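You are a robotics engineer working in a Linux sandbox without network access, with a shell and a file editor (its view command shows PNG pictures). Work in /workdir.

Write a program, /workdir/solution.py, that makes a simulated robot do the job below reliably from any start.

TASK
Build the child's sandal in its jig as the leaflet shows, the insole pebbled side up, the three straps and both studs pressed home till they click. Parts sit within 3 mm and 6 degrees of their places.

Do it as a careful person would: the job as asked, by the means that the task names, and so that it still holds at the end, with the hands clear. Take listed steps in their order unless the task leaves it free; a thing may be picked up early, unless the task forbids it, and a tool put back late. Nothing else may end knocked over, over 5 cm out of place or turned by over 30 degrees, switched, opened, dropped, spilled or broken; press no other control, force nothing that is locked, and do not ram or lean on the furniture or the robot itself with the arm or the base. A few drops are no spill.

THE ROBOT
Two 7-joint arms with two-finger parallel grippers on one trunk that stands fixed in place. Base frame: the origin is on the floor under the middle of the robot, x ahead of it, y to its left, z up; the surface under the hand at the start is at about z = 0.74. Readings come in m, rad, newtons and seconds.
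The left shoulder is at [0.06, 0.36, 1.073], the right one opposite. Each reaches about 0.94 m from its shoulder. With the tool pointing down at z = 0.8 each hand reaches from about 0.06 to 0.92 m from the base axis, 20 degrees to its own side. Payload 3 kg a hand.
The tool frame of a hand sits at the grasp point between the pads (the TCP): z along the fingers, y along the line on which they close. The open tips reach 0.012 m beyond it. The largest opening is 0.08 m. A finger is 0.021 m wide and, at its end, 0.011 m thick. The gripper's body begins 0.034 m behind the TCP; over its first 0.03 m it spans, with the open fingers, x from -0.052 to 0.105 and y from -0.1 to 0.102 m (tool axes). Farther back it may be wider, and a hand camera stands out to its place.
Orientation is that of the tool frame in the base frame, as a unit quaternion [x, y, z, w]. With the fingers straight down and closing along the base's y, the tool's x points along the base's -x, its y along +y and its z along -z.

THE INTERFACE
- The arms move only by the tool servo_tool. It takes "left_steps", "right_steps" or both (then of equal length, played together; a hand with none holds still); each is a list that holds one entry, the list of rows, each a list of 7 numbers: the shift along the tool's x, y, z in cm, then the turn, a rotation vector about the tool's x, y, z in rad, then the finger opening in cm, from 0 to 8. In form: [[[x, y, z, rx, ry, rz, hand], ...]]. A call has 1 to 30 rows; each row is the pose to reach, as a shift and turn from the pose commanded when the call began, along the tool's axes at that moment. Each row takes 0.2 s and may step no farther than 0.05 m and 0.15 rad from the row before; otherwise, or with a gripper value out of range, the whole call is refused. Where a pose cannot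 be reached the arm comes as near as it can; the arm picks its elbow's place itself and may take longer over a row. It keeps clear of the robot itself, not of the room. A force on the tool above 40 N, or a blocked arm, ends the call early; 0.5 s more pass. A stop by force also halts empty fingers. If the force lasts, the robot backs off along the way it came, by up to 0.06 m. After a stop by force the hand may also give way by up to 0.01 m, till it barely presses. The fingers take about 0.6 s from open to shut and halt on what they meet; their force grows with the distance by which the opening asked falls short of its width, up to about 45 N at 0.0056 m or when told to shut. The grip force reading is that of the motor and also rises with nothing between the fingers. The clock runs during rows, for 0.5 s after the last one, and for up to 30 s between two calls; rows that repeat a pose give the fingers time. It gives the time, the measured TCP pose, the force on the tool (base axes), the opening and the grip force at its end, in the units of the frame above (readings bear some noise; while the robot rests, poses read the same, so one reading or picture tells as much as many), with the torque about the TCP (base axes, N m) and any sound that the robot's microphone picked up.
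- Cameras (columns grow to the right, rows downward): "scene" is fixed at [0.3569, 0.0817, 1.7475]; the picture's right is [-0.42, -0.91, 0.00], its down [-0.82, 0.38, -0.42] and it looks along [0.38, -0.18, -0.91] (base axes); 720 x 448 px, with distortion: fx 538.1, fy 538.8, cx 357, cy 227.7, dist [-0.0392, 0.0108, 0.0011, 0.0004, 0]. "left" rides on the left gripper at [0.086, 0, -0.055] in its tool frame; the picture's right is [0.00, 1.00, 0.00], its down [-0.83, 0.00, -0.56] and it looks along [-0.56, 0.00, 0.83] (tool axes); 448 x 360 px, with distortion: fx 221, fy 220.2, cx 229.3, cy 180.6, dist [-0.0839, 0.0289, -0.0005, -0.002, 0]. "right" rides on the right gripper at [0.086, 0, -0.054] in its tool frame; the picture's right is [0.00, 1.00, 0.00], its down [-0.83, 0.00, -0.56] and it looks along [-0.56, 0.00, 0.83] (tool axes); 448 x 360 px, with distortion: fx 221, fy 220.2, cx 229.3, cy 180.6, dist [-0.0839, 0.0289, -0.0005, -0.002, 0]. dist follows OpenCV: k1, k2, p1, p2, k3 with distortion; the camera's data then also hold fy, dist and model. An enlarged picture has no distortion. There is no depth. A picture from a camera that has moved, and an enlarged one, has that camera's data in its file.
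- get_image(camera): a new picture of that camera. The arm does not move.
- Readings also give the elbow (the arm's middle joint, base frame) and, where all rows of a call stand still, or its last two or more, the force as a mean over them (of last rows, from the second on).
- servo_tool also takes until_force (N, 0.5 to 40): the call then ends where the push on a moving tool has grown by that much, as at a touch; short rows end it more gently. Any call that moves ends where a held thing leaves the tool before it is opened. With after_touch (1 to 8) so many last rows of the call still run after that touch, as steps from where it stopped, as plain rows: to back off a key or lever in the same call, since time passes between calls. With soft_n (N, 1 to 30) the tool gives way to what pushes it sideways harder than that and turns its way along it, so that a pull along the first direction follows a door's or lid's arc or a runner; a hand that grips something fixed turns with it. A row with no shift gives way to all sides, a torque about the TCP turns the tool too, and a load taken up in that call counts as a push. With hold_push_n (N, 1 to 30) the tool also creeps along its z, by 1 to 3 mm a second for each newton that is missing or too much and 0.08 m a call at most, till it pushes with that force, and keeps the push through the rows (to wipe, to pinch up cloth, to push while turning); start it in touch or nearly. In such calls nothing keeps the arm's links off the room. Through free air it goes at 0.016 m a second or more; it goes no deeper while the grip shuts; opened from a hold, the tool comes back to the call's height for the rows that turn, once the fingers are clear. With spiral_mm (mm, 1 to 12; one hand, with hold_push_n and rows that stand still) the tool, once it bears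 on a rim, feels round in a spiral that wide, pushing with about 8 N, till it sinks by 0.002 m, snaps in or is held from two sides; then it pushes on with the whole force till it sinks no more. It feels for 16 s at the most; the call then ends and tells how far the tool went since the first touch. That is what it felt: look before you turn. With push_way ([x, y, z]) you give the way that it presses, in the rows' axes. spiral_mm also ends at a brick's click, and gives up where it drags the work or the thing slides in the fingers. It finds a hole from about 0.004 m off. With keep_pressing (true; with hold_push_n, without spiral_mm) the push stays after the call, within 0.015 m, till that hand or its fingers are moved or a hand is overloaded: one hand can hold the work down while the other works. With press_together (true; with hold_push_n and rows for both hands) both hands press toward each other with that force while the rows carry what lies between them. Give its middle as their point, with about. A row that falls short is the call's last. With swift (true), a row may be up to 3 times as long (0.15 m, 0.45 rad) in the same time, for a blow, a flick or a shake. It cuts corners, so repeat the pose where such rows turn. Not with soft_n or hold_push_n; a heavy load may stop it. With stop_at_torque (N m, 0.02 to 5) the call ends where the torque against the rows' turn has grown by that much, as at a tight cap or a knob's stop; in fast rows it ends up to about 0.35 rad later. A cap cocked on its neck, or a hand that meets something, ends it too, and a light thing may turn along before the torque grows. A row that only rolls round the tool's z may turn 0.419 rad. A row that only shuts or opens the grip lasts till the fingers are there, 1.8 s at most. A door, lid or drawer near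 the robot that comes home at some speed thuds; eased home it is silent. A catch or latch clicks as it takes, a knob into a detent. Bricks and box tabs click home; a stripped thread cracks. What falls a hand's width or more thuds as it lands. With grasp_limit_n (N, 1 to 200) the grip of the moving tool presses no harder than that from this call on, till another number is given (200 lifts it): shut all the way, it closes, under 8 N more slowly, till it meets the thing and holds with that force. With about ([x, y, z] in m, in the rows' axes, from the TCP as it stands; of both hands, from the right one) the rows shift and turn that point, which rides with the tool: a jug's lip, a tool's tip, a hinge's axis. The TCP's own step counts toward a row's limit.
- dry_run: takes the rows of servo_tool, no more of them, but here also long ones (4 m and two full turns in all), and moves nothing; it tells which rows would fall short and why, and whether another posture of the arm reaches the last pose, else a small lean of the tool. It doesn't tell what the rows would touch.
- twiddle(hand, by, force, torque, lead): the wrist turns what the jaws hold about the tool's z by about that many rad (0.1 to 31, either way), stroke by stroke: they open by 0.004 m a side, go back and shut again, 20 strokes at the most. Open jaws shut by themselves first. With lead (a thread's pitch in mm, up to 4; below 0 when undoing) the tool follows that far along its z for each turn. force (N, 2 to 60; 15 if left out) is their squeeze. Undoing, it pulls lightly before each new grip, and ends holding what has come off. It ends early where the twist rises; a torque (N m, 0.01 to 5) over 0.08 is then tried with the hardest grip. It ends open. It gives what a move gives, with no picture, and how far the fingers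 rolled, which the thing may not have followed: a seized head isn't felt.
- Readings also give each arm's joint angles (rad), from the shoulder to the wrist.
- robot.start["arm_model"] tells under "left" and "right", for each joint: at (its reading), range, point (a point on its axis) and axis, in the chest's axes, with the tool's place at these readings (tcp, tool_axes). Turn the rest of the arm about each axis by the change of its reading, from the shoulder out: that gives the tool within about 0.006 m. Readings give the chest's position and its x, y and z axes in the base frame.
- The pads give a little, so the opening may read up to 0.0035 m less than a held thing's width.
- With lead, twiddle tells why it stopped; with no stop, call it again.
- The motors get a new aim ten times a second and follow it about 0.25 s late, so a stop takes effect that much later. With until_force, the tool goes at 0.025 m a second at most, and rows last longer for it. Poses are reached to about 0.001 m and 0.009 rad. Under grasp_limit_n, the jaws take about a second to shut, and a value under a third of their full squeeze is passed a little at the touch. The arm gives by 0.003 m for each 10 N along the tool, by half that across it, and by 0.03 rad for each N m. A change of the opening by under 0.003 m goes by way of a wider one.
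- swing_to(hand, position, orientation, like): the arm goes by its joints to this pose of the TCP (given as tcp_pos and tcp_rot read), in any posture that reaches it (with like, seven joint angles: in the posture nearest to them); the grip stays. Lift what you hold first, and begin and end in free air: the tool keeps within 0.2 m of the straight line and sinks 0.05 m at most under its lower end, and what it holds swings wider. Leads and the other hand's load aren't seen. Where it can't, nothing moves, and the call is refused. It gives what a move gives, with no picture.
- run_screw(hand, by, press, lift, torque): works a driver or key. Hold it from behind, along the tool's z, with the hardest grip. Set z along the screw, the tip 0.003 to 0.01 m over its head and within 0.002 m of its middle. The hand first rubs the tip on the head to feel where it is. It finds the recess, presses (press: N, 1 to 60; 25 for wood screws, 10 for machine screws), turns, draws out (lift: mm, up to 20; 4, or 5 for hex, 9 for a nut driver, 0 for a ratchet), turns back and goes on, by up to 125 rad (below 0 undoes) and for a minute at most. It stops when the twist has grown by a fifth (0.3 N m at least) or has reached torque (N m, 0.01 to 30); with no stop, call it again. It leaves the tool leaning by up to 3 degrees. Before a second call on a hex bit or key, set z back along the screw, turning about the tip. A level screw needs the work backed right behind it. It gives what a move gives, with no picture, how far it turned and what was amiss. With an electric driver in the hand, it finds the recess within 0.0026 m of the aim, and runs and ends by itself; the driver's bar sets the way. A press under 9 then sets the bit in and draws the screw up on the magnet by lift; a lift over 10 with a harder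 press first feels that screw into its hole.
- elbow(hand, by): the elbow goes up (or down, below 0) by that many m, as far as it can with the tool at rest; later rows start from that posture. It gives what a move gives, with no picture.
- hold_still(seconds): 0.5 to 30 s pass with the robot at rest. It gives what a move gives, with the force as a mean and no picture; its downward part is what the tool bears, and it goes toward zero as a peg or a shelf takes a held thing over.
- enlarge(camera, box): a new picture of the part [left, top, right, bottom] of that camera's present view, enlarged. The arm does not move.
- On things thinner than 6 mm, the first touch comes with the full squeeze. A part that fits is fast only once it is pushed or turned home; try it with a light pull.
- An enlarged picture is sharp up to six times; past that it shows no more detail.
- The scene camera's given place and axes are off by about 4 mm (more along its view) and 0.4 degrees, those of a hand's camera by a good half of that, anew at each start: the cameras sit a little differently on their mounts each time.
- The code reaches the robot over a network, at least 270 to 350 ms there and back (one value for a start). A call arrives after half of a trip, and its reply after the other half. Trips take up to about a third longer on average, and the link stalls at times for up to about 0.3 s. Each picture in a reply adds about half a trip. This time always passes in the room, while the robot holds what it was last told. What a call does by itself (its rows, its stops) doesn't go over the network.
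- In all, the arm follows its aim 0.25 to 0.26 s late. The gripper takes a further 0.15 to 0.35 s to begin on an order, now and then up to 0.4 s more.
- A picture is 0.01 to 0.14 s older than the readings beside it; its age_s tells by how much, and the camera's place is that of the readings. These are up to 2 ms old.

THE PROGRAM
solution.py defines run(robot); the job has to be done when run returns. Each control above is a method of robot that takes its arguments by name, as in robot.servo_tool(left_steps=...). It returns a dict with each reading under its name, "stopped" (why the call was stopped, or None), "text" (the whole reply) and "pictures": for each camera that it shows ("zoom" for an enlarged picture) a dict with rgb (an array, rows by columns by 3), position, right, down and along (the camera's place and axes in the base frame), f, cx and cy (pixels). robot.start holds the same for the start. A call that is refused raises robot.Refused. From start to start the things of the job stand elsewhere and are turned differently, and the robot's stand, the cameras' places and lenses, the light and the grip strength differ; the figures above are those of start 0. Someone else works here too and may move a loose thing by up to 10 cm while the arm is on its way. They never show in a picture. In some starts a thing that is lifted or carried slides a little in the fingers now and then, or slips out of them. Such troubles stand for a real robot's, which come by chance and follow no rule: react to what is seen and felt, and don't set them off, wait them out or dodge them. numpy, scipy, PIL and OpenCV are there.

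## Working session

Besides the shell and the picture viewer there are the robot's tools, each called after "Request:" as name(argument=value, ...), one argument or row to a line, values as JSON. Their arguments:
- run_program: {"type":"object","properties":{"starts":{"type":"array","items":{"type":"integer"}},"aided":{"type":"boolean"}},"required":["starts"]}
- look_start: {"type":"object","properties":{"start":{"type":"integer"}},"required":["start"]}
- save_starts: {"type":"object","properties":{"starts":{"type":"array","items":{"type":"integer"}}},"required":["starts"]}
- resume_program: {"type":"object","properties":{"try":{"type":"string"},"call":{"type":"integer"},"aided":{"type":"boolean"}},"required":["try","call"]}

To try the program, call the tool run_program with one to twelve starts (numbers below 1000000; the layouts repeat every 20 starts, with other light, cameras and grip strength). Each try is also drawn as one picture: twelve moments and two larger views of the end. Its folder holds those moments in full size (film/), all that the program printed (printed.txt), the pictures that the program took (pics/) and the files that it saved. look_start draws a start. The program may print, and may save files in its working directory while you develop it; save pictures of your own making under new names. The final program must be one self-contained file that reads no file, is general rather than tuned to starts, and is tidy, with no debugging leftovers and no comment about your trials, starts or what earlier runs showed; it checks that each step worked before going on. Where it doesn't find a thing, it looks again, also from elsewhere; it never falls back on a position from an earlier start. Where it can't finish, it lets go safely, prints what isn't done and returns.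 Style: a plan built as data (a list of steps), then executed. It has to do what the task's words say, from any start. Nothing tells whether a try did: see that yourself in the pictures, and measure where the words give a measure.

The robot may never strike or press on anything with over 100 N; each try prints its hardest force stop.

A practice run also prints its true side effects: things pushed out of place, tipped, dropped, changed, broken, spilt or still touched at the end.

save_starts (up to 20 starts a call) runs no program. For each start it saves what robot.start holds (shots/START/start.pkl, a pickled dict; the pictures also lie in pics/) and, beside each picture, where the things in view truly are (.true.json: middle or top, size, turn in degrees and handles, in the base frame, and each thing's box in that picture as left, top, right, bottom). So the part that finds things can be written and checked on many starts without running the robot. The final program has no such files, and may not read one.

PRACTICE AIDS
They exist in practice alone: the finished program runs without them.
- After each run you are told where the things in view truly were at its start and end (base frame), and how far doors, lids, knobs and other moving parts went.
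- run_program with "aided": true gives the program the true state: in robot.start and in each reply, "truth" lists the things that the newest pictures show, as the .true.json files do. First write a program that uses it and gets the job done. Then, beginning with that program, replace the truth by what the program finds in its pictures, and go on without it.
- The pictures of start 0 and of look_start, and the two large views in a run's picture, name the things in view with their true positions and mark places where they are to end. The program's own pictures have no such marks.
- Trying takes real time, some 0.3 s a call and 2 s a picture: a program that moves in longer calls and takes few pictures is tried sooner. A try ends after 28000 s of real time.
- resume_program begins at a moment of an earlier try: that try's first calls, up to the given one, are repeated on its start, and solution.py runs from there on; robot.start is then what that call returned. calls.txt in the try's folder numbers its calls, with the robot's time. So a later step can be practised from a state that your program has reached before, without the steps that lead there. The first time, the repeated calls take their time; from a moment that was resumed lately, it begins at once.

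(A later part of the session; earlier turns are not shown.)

Request:
run_program(
  starts=[121,142,123,124,125,126,127,129,130,131],
)

```text
start 121: the program ran to its end; ended at 871 s after 471 calls; force stops 0; side effects: none; picture: runs/050_start121/film.png
truly, at the start (base frame, m): sandal jig middle [0.665, -0.035, 0.751], turned -90.0 degrees; sandal sole middle [0.654, 0.162, 0.769], turned 83.0 degrees; heel ring middle [0.56, -0.345, 0.76], turned -90.0 degrees; heel core middle [0.55, -0.285, 0.76], turned -90.0 degrees; shank middle [0.64, -0.345, 0.76], turned -90.0 degrees; ball cushion middle [0.717, -0.34, 0.76], turned -90.0 degrees; sandal insole middle [0.69, 0.261, 0.762], turned -96.0 degrees; toe strap middle [0.64, -0.271, 0.774], turned -8.0 degrees; instep strap middle [0.626, -0.166, 0.782], turned 51.0 degrees; heel strap middle [0.642, -0.434, 0.752], turned 4.0 degrees; pink stud middle [0.525, -0.181, 0.754], turned -95.0 degrees; yellow stud middle [0.882, -0.323, 0.746], turned 118.0 degrees; strap board middle [0.665, -0.255, 0.766], turned -90.0 degrees; sole board middle [0.683, 0.197, 0.749], turned -96.0 degrees; yellow duster middle [0.651, -0.624, 0.754]
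truly, at the end (base frame, m): sandal jig middle [0.665, -0.035, 0.751], turned -90.0 degrees; sandal sole middle [0.665, -0.036, 0.763], turned -90.0 degrees; heel core middle [0.595, -0.037, 0.764], turned 164.0 degrees; shank middle [0.649, -0.032, 0.764], turned -91.0 degrees; ball cushion middle [0.71, -0.037, 0.764], turned -89.0 degrees; sandal insole middle [0.664, -0.036, 0.772], turned -90.0 degrees; toe strap middle [0.719, -0.036, 0.788], turned -90.0 degrees; instep strap middle [0.679, -0.034, 0.796], turned 90.0 degrees; heel strap middle [0.586, -0.035, 0.791], turned -91.0 degrees; pink stud middle [0.719, -0.036, 0.814], turned -31.0 degrees; yellow stud middle [0.679, -0.034, 0.83], turned 166.0 degrees; green-banded insole pair middle [0.638, 0.57, 0.749], turned 178.0 degrees; yellow duster middle [0.651, -0.624, 0.754]; orange-banded insole pair middle [0.732, 0.57, 0.749], turned -178.0 degrees
truly, parts that move: sample box right inner wall turns from 90 (shut) to 0 (open) degrees: 0 at the start, 0 to 0 on the way, 0 at the end
The sandal is built.

start 142: the program ran to its end; ended at 881 s after 478 calls; force stops 0; side effects: none; picture: runs/050_start142/film.png
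truly, at the start (base frame, m): sandal jig middle [0.665, 0.015, 0.751], turned -90.0 degrees; sandal sole middle [0.702, 0.18, 0.769], turned -86.0 degrees; heel ring middle [0.56, -0.295, 0.76], turned -90.0 degrees; heel core middle [0.55, -0.235, 0.76], turned -90.0 degrees; shank middle [0.64, -0.295, 0.76], turned -90.0 degrees; ball cushion middle [0.717, -0.29, 0.76], turned -90.0 degrees; sandal insole middle [0.693, 0.304, 0.762], turned -86.0 degrees; toe strap middle [0.492, -0.248, 0.766], turned -93.0 degrees; instep strap middle [0.629, -0.388, 0.774], turned -15.0 degrees; heel strap middle [0.586, -0.155, 0.779], turned -90.0 degrees; pink stud middle [0.707, -0.228, 0.754], turned -151.0 degrees; yellow stud middle [0.788, -0.362, 0.746], turned 105.0 degrees; strap board middle [0.665, -0.205, 0.766], turned -90.0 degrees; sole board middle [0.698, 0.24, 0.749], turned -86.0 degrees
truly, at the end (base frame, m): sandal jig middle [0.665, 0.015, 0.751], turned -90.0 degrees; sandal sole middle [0.665, 0.014, 0.763], turned -90.0 degrees; sandal insole middle [0.664, 0.014, 0.772], turned -89.0 degrees; toe strap middle [0.719, 0.015, 0.788], turned -90.0 degrees; instep strap middle [0.679, 0.017, 0.796], turned -89.0 degrees; heel strap middle [0.586, 0.015, 0.791], turned -89.0 degrees; pink stud middle [0.719, 0.015, 0.814], turned -104.0 degrees; yellow stud middle [0.679, 0.017, 0.83], turned -177.0 degrees; yellow-banded insole pair middle [0.544, 0.62, 0.749], turned -177.0 degrees; yellow duster middle [0.651, -0.574, 0.754]; green-banded insole pair middle [0.638, 0.62, 0.749], turned 178.0 degrees; orange-banded insole pair middle [0.732, 0.62, 0.749], turned -178.0 degrees; sample box right inner wall middle [0.639, 0.803, 0.741], turned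 to 0.0 degrees (shut 90.0, open 0.0)
truly, parts that move: sample box right inner wall turns from 90 (shut) to 0 (open) degrees: 0 at the start, 0 to 0 on the way, 0 at the end
The sandal is built.

start 123: the program ran to its end; ended at 787 s after 460 calls; force stops 0; side effects: none; picture: runs/050_start123/film.png
truly, at the start (base frame, m): sandal jig middle [0.615, 0.015, 0.751], turned -90.0 degrees; sandal sole middle [0.605, 0.184, 0.769], turned -88.0 degrees; heel ring middle [0.51, -0.295, 0.76], turned -90.0 degrees; heel core middle [0.5, -0.235, 0.76], turned -90.0 degrees; shank middle [0.59, -0.295, 0.76], turned -90.0 degrees; ball cushion middle [0.667, -0.29, 0.76], turned -90.0 degrees; sandal insole middle [0.601, 0.309, 0.762], turned -88.0 degrees; toe strap middle [0.614, -0.375, 0.766], turned 148.0 degrees; instep strap middle [0.908, -0.324, 0.774], turned 149.0 degrees; heel strap middle [0.602, -0.186, 0.76], turned -11.0 degrees; pink stud middle [0.695, -0.383, 0.746], turned 144.0 degrees; yellow stud middle [0.498, -0.394, 0.746], turned -137.0 degrees; sole board middle [0.603, 0.245, 0.749], turned -88.0 degrees; strap board middle [0.615, -0.205, 0.766], turned -90.0 degrees; sample label middle [0.783, 0.605, 0.815], turned -90.0 degrees; green-banded insole pair middle [0.588, 0.62, 0.749], turned 178.0 degrees
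truly, at the end (base frame, m): sandal jig middle [0.615, 0.015, 0.751], turned -90.0 degrees; sandal sole middle [0.614, 0.015, 0.763], turned -90.0 degrees; sandal insole middle [0.614, 0.016, 0.772], turned -90.0 degrees; toe strap middle [0.668, 0.015, 0.788], turned 90.0 degrees; instep strap middle [0.628, 0.018, 0.796], turned -90.0 degrees; heel strap middle [0.535, 0.016, 0.791], turned -89.0 degrees; pink stud middle [0.668, 0.015, 0.814], turned -161.0 degrees; yellow stud middle [0.628, 0.018, 0.83], turned 15.0 degrees; yellow-banded insole pair middle [0.494, 0.62, 0.749], turned -177.0 degrees; yellow duster middle [0.601, -0.574, 0.754]; green-banded insole pair middle [0.588, 0.62, 0.749], turned 178.0 degrees; orange-banded insole pair middle [0.682, 0.62, 0.749], turned -178.0 degrees; sample box right inner wall middle [0.589, 0.803, 0.741], turned to 0.0 degrees (shut 90.0, open 0.0); sample box right wall top middle [0.589, 0.842, 0.741], turned to 0.0 degrees (shut 90.0, open 0.0); sample label middle [0.783, 0.605, 0.815], turned -90.0 degrees; sample box right front ear middle [0.498, 0.897, 0.741], turned to -0.0 degrees (shut 90.0, open 0.0)
truly, parts that move: sample box right inner wall turns from 90 (shut) to 0 (open) degrees: 0 at the start, 0 to 0 on the way, 0 at the end; sample box right wall top turns from 90 (shut) to 0 (open) degrees: 0 at the start, 0 to 0 on the way, 0 at the end; sample box right front ear turns from 90 (shut) to 0 (open) degrees: -0 at the start, -0 to -0 on the way, -0 at the end
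The sandal is built.

start 124: the program ran to its end; ended at 785 s after 444 calls; force stops 0; side effects: none; picture: runs/050_start124/film.png
truly, at the start (base frame, m): sandal jig middle [0.665, 0.015, 0.751], turned -90.0 degrees; sandal sole middle [0.685, 0.179, 0.769], turned -91.0 degrees; heel ring middle [0.56, -0.295, 0.76], turned -90.0 degrees; heel core middle [0.55, -0.235, 0.76], turned -90.0 degrees; shank middle [0.64, -0.295, 0.76], turned -90.0 degrees; ball cushion middle [0.717, -0.29, 0.76], turned -90.0 degrees; sandal insole middle [0.688, 0.304, 0.762], turned -91.0 degrees; toe strap middle [0.922, -0.291, 0.766], turned 156.0 degrees; instep strap middle [0.689, -0.221, 0.782], turned 28.0 degrees; heel strap middle [0.581, -0.132, 0.778], turned -46.0 degrees; pink stud middle [0.521, -0.38, 0.746], turned 104.0 degrees; yellow stud middle [0.648, -0.349, 0.746], turned 119.0 degrees; sole board middle [0.686, 0.239, 0.749], turned -91.0 degrees; strap board middle [0.665, -0.205, 0.766], turned -90.0 degrees; sandal leaflet middle [0.943, 0.032, 0.873], turned -88.0 degrees
truly, at the end (base frame, m): sandal jig middle [0.665, 0.015, 0.751], turned -90.0 degrees; sandal sole middle [0.664, 0.015, 0.763], turned -90.0 degrees; sandal insole middle [0.664, 0.015, 0.772], turned -90.0 degrees; toe strap middle [0.718, 0.015, 0.788], turned -90.0 degrees; instep strap middle [0.678, 0.017, 0.796], turned 90.0 degrees; heel strap middle [0.585, 0.016, 0.791], turned -90.0 degrees; pink stud middle [0.718, 0.015, 0.814], turned -64.0 degrees; yellow stud middle [0.678, 0.017, 0.83], turned 35.0 degrees; yellow-banded insole pair middle [0.544, 0.62, 0.749], turned -177.0 degrees; green-banded insole pair middle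 [0.638, 0.62, 0.749], turned 178.0 degrees; yellow duster middle [0.651, -0.574, 0.754]; orange-banded insole pair middle [0.732, 0.62, 0.749], turned -178.0 degrees
The sandal is built.

start 125: the program ran to its end; ended at 764 s after 443 calls; force stops 0; side effects: none; picture: runs/050_start125/film.png
truly, at the start (base frame, m): sandal jig middle [0.615, 0.115, 0.751], turned -90.0 degrees; sandal sole middle [0.615, 0.274, 0.769], turned -90.0 degrees; heel ring middle [0.51, -0.195, 0.76], turned -90.0 degrees; heel core middle [0.5, -0.135, 0.76], turned -90.0 degrees; shank middle [0.59, -0.195, 0.76], turned -90.0 degrees; ball cushion middle [0.667, -0.19, 0.76], turned -90.0 degrees; sandal insole middle [0.615, 0.4, 0.762], turned -90.0 degrees; toe strap middle [0.861, -0.178, 0.766], turned 167.0 degrees; instep strap middle [0.85, -0.234, 0.774], turned 6.0 degrees; heel strap middle [0.583, -0.254, 0.755], turned -147.0 degrees; pink stud middle [0.629, -0.049, 0.754], turned 88.0 degrees; yellow stud middle [0.782, 0.032, 0.746], turned -168.0 degrees; sole board middle [0.615, 0.335, 0.749], turned -90.0 degrees; strap board middle [0.615, -0.105, 0.766], turned -90.0 degrees; yellow duster middle [0.601, -0.474, 0.754]; green buffing cloth middle [0.765, -0.482, 0.762]
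truly, at the end (base frame, m): sandal jig middle [0.615, 0.115, 0.751], turned -90.0 degrees; sandal sole middle [0.614, 0.114, 0.763], turned -90.0 degrees; sandal insole middle [0.615, 0.114, 0.772], turned -90.0 degrees; toe strap middle [0.668, 0.113, 0.788], turned -90.0 degrees; instep strap middle [0.628, 0.116, 0.796], turned 90.0 degrees; heel strap middle [0.535, 0.116, 0.791], turned -90.0 degrees; pink stud middle [0.668, 0.113, 0.814], turned -143.0 degrees; yellow stud middle [0.628, 0.116, 0.83], turned -145.0 degrees; yellow-banded insole pair middle [0.494, 0.72, 0.749], turned -177.0 degrees; yellow duster middle [0.601, -0.474, 0.754]; green-banded insole pair middle [0.588, 0.72, 0.749], turned 178.0 degrees; sole board middle [0.615, 0.335, 0.749], turned -90.0 degrees; orange-banded insole pair middle [0.682, 0.72, 0.749], turned -178.0 degrees
The sandal is built.

start 126: the program ran to its end; ended at 2683 s after 1542 calls; force stops 0; side effects: none; picture: runs/050_start126/film.png
truly, at the start (base frame, m): sandal jig middle [0.615, 0.015, 0.751], turned -90.0 degrees; sandal sole middle [0.599, 0.177, 0.769], turned -87.0 degrees; heel ring middle [0.505, -0.305, 0.76], turned -88.0 degrees; heel core middle [0.493, -0.246, 0.76], turned -88.0 degrees; shank middle [0.585, -0.302, 0.76], turned -88.0 degrees; ball cushion middle [0.662, -0.294, 0.76], turned -88.0 degrees; sandal insole middle [0.594, 0.302, 0.762], turned -87.0 degrees; toe strap middle [0.708, -0.125, 0.774], turned 16.0 degrees; instep strap middle [0.647, -0.217, 0.782], turned 173.0 degrees; heel strap middle [0.678, -0.411, 0.752], turned 3.0 degrees; pink stud middle [0.804, -0.313, 0.746], turned -16.0 degrees; yellow stud middle [0.569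, -0.166, 0.754], turned -121.0 degrees; sole board middle [0.597, 0.238, 0.749], turned -87.0 degrees; strap board middle [0.607, -0.211, 0.766], turned -88.0 degrees; sandal leaflet middle [0.92, -0.011, 0.873], turned -88.0 degrees; yellow duster middle [0.601, -0.574, 0.754]
truly, at the end (base frame, m): sandal jig middle [0.615, 0.015, 0.751], turned -90.0 degrees; sandal sole middle [0.616, 0.02, 0.769], turned -95.0 degrees; sandal insole middle [0.617, 0.019, 0.778], turned -95.0 degrees; toe strap middle [0.671, 0.014, 0.791], turned 85.0 degrees; instep strap middle [0.632, 0.02, 0.801], turned -95.0 degrees; yellow stud middle [0.5, 0.172, 0.754], turned -52.0 degrees; yellow duster middle [0.601, -0.574, 0.754]; green-banded insole pair middle [0.588, 0.62, 0.749], turned 178.0 degrees; orange-banded insole pair middle [0.682, 0.62, 0.749], turned -178.0 degrees; sample box right inner wall middle [0.589, 0.803, 0.741], turned to 0.0 degrees (shut 90.0, open 0.0); sample box right wall top middle [0.589, 0.842, 0.741], turned to 0.0 degrees (shut 90.0, open 0.0); sample label middle [0.783, 0.605, 0.815], turned -90.0 degrees
truly, parts that move: sample box right inner wall turns from 90 (shut) to 0 (open) degrees: 0 at the start, 0 to 0 on the way, 0 at the end; sample box right wall top turns from 90 (shut) to 0 (open) degrees: 0 at the start, 0 to 0 on the way, 0 at the end
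yellow stud: the fingers did not close on the yellow stud; looking again.
yellow stud: the yellow stud found no way in; looking again.
yellow stud: the yellow stud found no way in; looking again.
yellow stud: the yellow stud found no way in; looking again.
yellow stud: the yellow stud found no way in; looking again.
yellow stud: the yellow stud found no way in; looking again.
While putting the yellow stud back, the right hand was stopped (stopped (right hand): the held thing left the tool; the commanded pose is now the measured one).
yellow stud: the yellow stud found no way in; looking again.
Starting the step over, because the yellow stud would not go in.
yellow stud: the right hand was stopped (stopped (right hand): the held thing left the tool; the commanded pose is now the measured one); looking again.
yellow stud: the yellow stud found no way in; looking again.
yellow stud: the yellow stud found no way in; looking again.
yellow stud: the yellow stud found no way in; looking again.
yellow stud: the yellow stud found no way in; looking again.
Starting the step over, because the yellow stud would not go in.
yellow stud: the yellow stud found no way in; looking again.
yellow stud: the yellow stud found no way in; looking again.
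yellow stud: the yellow stud found no way in; looking again.
yellow stud: the yellow stud found no way in; looking again.
yellow stud: the yellow stud found no way in; looking again.
yellow stud: the yellow stud found no way in; looking again.
yellow stud: the yellow stud found no way in; looking again.
Stopped, because the yellow stud would not go in. Not done: yellow stud.

start 127: the program ran to its end; ended at 802 s after 453 calls; force stops 0; side effects: none; picture: runs/050_start127/film.png
truly, at the start (base frame, m): sandal jig middle [0.665, 0.065, 0.751], turned -90.0 degrees; sandal sole middle [0.671, 0.23, 0.769], turned -84.0 degrees; heel ring middle [0.571, -0.247, 0.76], turned -87.0 degrees; heel core middle [0.558, -0.188, 0.76], turned -87.0 degrees; shank middle [0.651, -0.243, 0.76], turned -87.0 degrees; ball cushion middle [0.728, -0.235, 0.76], turned -87.0 degrees; sandal insole middle [0.659, 0.354, 0.762], turned -84.0 degrees; toe strap middle [0.806, -0.212, 0.774], turned -115.0 degrees; instep strap middle [0.502, 0.081, 0.774], turned -76.0 degrees; heel strap middle [0.71, -0.148, 0.76], turned 81.0 degrees; pink stud middle [0.683, -0.034, 0.754], turned -71.0 degrees; yellow stud middle [0.869, -0.284, 0.746], turned -58.0 degrees; sole board middle [0.665, 0.29, 0.749], turned -84.0 degrees; strap board middle [0.672, -0.152, 0.766], turned -87.0 degrees; yellow duster middle [0.651, -0.524, 0.754]; yellow-banded insole pair middle [0.544, 0.67, 0.749], turned -177.0 degrees
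truly, at the end (base frame, m): sandal jig middle [0.665, 0.065, 0.751], turned -90.0 degrees; sandal sole middle [0.665, 0.065, 0.763], turned -90.0 degrees; sandal insole middle [0.664, 0.066, 0.772], turned -89.0 degrees; toe strap middle [0.719, 0.066, 0.788], turned -90.0 degrees; instep strap middle [0.679, 0.068, 0.796], turned -89.0 degrees; heel strap middle [0.586, 0.066, 0.791], turned -90.0 degrees; pink stud middle [0.719, 0.066, 0.814], turned 46.0 degrees; yellow stud middle [0.679, 0.068, 0.83], turned -22.0 degrees; yellow-banded insole pair middle [0.544, 0.67, 0.749], turned -177.0 degrees; yellow duster middle [0.651, -0.524, 0.754]; green-banded insole pair middle [0.638, 0.67, 0.749], turned 178.0 degrees; orange-banded insole pair middle [0.732, 0.67, 0.749], turned -178.0 degrees
The sandal is built.

start 129: the program ran to its end; ended at 844 s after 465 calls; force stops 0; side effects: none; picture: runs/050_start129/film.png
truly, at the start (base frame, m): sandal jig middle [0.715, -0.085, 0.751], turned -90.0 degrees; sandal sole middle [0.741, 0.098, 0.769], turned -95.0 degrees; heel ring middle [0.61, -0.395, 0.76], turned -90.0 degrees; heel core middle [0.6, -0.335, 0.76], turned -90.0 degrees; shank middle [0.69, -0.395, 0.76], turned -90.0 degrees; ball cushion middle [0.767, -0.39, 0.76], turned -90.0 degrees; sandal insole middle [0.675, 0.209, 0.762], turned -86.0 degrees; toe strap middle [0.722, -0.199, 0.774], turned 17.0 degrees; instep strap middle [0.744, -0.279, 0.782], turned -139.0 degrees; heel strap middle [0.614, -0.215, 0.766], turned 95.0 degrees; pink stud middle [0.634, -0.459, 0.746], turned -151.0 degrees; yellow stud middle [0.809, -0.32, 0.754], turned -5.0 degrees; strap board middle [0.715,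 -0.305, 0.766], turned -90.0 degrees; sole board middle [0.679, 0.145, 0.749], turned -86.0 degrees; yellow duster middle [0.701, -0.674, 0.754]
truly, at the end (base frame, m): sandal jig middle [0.715, -0.085, 0.751], turned -90.0 degrees; sandal sole middle [0.714, -0.085, 0.763], turned -90.0 degrees; sandal insole middle [0.714, -0.085, 0.772], turned -90.0 degrees; toe strap middle [0.768, -0.085, 0.788], turned 90.0 degrees; instep strap middle [0.728, -0.083, 0.796], turned -90.0 degrees; heel strap middle [0.635, -0.084, 0.791], turned -90.0 degrees; pink stud middle [0.768, -0.085, 0.814], turned 103.0 degrees; yellow stud middle [0.728, -0.083, 0.83], turned -90.0 degrees; yellow-banded insole pair middle [0.594, 0.52, 0.749], turned -177.0 degrees; green-banded insole pair middle [0.688, 0.52, 0.749], turned 178.0 degrees; sample box right front ear middle [0.598, 0.797, 0.741], turned to -0.0 degrees (shut 90.0, open 0.0); yellow duster middle [0.701, -0.674, 0.754]; sample box right inner wall middle [0.689, 0.703, 0.741], turned to 0.0 degrees (shut 90.0, open 0.0); sample box right wall top middle [0.689, 0.742, 0.741], turned to 0.0 degrees (shut 90.0, open 0.0)
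truly, parts that move: sample box right front ear turns from 90 (shut) to 0 (open) degrees: -0 at the start, -0 to -0 on the way, -0 at the end; sample box right inner wall turns from 90 (shut) to 0 (open) degrees: 0 at the start, 0 to 0 on the way, 0 at the end; sample box right wall top turns from 90 (shut) to 0 (open) degrees: 0 at the start, 0 to 0 on the way, 0 at the end
The sandal is built.

start 130: the program ran to its end; ended at 1295 s after 692 calls; force stops 0; side effects: none; picture: runs/050_start130/film.png
truly, at the start (base frame, m): sandal jig middle [0.665, 0.115, 0.751], turned -90.0 degrees; sandal sole middle [0.633, 0.284, 0.769], turned -96.0 degrees; heel ring middle [0.567, -0.188, 0.76], turned -91.0 degrees; heel core middle [0.558, -0.127, 0.76], turned -91.0 degrees; shank middle [0.647, -0.189, 0.76], turned -91.0 degrees; ball cushion middle [0.724, -0.186, 0.76], turned -91.0 degrees; sandal insole middle [0.645, 0.409, 0.762], turned -96.0 degrees; toe strap middle [0.874, -0.282, 0.766], turned -1.0 degrees; instep strap middle [0.854, -0.233, 0.774], turned 8.0 degrees; heel strap middle [0.636, -0.07, 0.766], turned -67.0 degrees; pink stud middle [0.636, -0.276, 0.746], turned -122.0 degrees; yellow stud middle [0.825, 0.062, 0.746], turned 90.0 degrees; strap board middle [0.673, -0.1, 0.766], turned -91.0 degrees; sole board middle [0.639, 0.345, 0.749], turned -96.0 degrees; yellow duster middle [0.65, -0.474, 0.754]
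truly, at the end (base frame, m): sandal jig middle [0.665, 0.115, 0.751], turned -90.0 degrees; sandal sole middle [0.665, 0.114, 0.763], turned -90.0 degrees; sandal insole middle [0.666, 0.114, 0.772], turned -90.0 degrees; toe strap middle [0.719, 0.114, 0.788], turned -90.0 degrees; instep strap middle [0.679, 0.116, 0.796], turned 90.0 degrees; heel strap middle [0.586, 0.115, 0.791], turned -90.0 degrees; pink stud middle [0.719, 0.114, 0.814], turned 80.0 degrees; yellow stud middle [0.679, 0.116, 0.83], turned 141.0 degrees; yellow-banded insole pair middle [0.544, 0.719, 0.749], turned -177.0 degrees; yellow duster middle [0.65, -0.474, 0.754]; green-banded insole pair middle [0.638, 0.72, 0.749], turned 178.0 degrees; sole board middle [0.639, 0.344, 0.749], turned -96.0 degrees
sole: the left hand was stopped (stopped in row 4 (left hand): the held thing left the tool; the commanded pose is now the measured one); looking again.
insole: the left hand was stopped (stopped (left hand): the held thing left the tool; the commanded pose is now the measured one); looking again.
pink stud: the right hand was stopped (stopped (right hand): the held thing left the tool; the commanded pose is now the measured one); looking again.
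The sandal is built.

start 131: the program ran to its end; ended at 790 s after 447 calls; force stops 0; side effects: none; picture: runs/050_start131/film.png
truly, at the start (base frame, m): sandal jig middle [0.715, 0.065, 0.751], turned -90.0 degrees; sandal sole middle [0.686, 0.224, 0.769], turned 90.0 degrees; heel ring middle [0.61, -0.245, 0.76], turned -90.0 degrees; heel core middle [0.6, -0.185, 0.76], turned -90.0 degrees; shank middle [0.69, -0.245, 0.76], turned -90.0 degrees; ball cushion middle [0.767, -0.24, 0.76], turned -90.0 degrees; sandal insole middle [0.732, 0.349, 0.762], turned -93.0 degrees; toe strap middle [0.86, -0.339, 0.766], turned -31.0 degrees; instep strap middle [0.71, -0.141, 0.782], turned -68.0 degrees; heel strap middle [0.637, -0.066, 0.763], turned 146.0 degrees; pink stud middle [0.804, -0.05, 0.754], turned 136.0 degrees; yellow stud middle [0.725, -0.31, 0.746], turned 111.0 degrees; sole board middle [0.729, 0.285, 0.749], turned -93.0 degrees; strap board middle [0.715, -0.155, 0.766], turned -90.0 degrees
truly, at the end (base frame, m): sandal jig middle [0.715, 0.065, 0.751], turned -90.0 degrees; sandal sole middle [0.714, 0.064, 0.763], turned -90.0 degrees; ball cushion middle [0.76, 0.064, 0.764], turned -90.0 degrees; sandal insole middle [0.714, 0.065, 0.772], turned -90.0 degrees; toe strap middle [0.768, 0.064, 0.788], turned 90.0 degrees; instep strap middle [0.728, 0.067, 0.796], turned -90.0 degrees; heel strap middle [0.635, 0.066, 0.791], turned -90.0 degrees; pink stud middle [0.768, 0.064, 0.814], turned -159.0 degrees; yellow stud middle [0.728, 0.067, 0.83], turned -121.0 degrees; yellow-banded insole pair middle [0.594, 0.669, 0.749], turned -177.0 degrees; yellow duster middle [0.7, -0.524,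 0.754]; green-banded insole pair middle [0.688, 0.67, 0.749], turned 178.0 degrees
The sandal is built.
```

```bash
cd /workdir && ls runs/050_start126 | head; ls runs/050_start126/pics | wc -l; ls runs/050_start126/film; head -c 1500 runs/050_start126/calls.txt; cat runs/050_start126/printed.txt | head -5
```

```text
calls.txt
film
film.png
pics
printed.txt
solution.py
512
00_0s.png
01_59s.png
02_155s.png
03_249s.png
04_393s.png
05_605s.png
06_923s.png
07_1139s.png
08_1402s.png
09_1729s.png
10_2356s.png
11_2683s.png
1 1.9 s swing_to
2 2.2 s enlarge
3 3.9 s swing_to
4 4.3 s enlarge
5 10.8 s swing_to
6 12.7 s swing_to
7 13.0 s enlarge
8 13.5 s enlarge
9 17.4 s swing_to
10 17.7 s enlarge
11 18.2 s enlarge
12 23.4 s swing_to
13 23.7 s enlarge
14 24.2 s enlarge
15 26.7 s swing_to
16 27.1 s enlarge
17 27.5 s enlarge
18 30.2 s swing_to
19 30.6 s enlarge
20 31.0 s enlarge
21 37.0 s swing_to
22 39.8 s swing_to
23 40.1 s enlarge
24 40.6 s enlarge
25 44.1 s swing_to
26 44.5 s enlarge
27 45.0 s enlarge
28 47.4 s swing_to
29 47.8 s enlarge
30 48.3 s enlarge
31 53.4 s swing_to
32 53.8 s enlarge
33 54.3 s enlarge
34 58.0 s swing_to
35 58.4 s enlarge
36 58.9 s enlarge
37 64.3 s swing_to
38 64.6 s enlarge
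39 69.9 s swing_to
40 70.2 s enlarge
41 72.4 s swing_to
42 72.8 s enlarge
43 76.1 s swing_to
44 76.4 s enlarge
45 79.0 s swing_to
46 79.4 s enlarge
47 83.5 s swing_to
48 83.9 s enlarge
49 86.1 s swing_to
50 86.4 s enlarge
51 89.2 s swing_to
52 89.5 s enlarge
53 104.1 s swing_to
54 104.5 s enlarge
55 108.0 s swing_to
56 108.4 s enlarge
57 112.4 s swing_to
58 115.6 s swing_to
59 118.1 s servo_tool
60 118.5 s enlarge
61 122.1 s servo_tool
62 124.5 s servo_tool
63 126.8 s servo_tool
64 128.4 s servo_tool
65 129.4 s servo_tool
66 131.8 s swing_to
67 133.1 s hold_still
68 133.4 s enlarge
69 136.4 s servo_tool
70 136.7 s enlarge
71 138.9 s servo_tool
72 140.1 s servo_tool
73 141.4 s servo_tool
74 142.6 s servo_tool
75 143.8 s servo_tool
76 145.5 s servo_tool
77 146.9 s servo_tool
78 148.1 s servo_tool
79 149.3yellow stud: the fingers did not close on the yellow stud; looking again.
yellow stud: the yellow stud found no way in; looking again.
yellow stud: the yellow stud found no way in; looking again.
yellow stud: the yellow stud found no way in; looking again.
yellow stud: the yellow stud found no way in; looking again.
```

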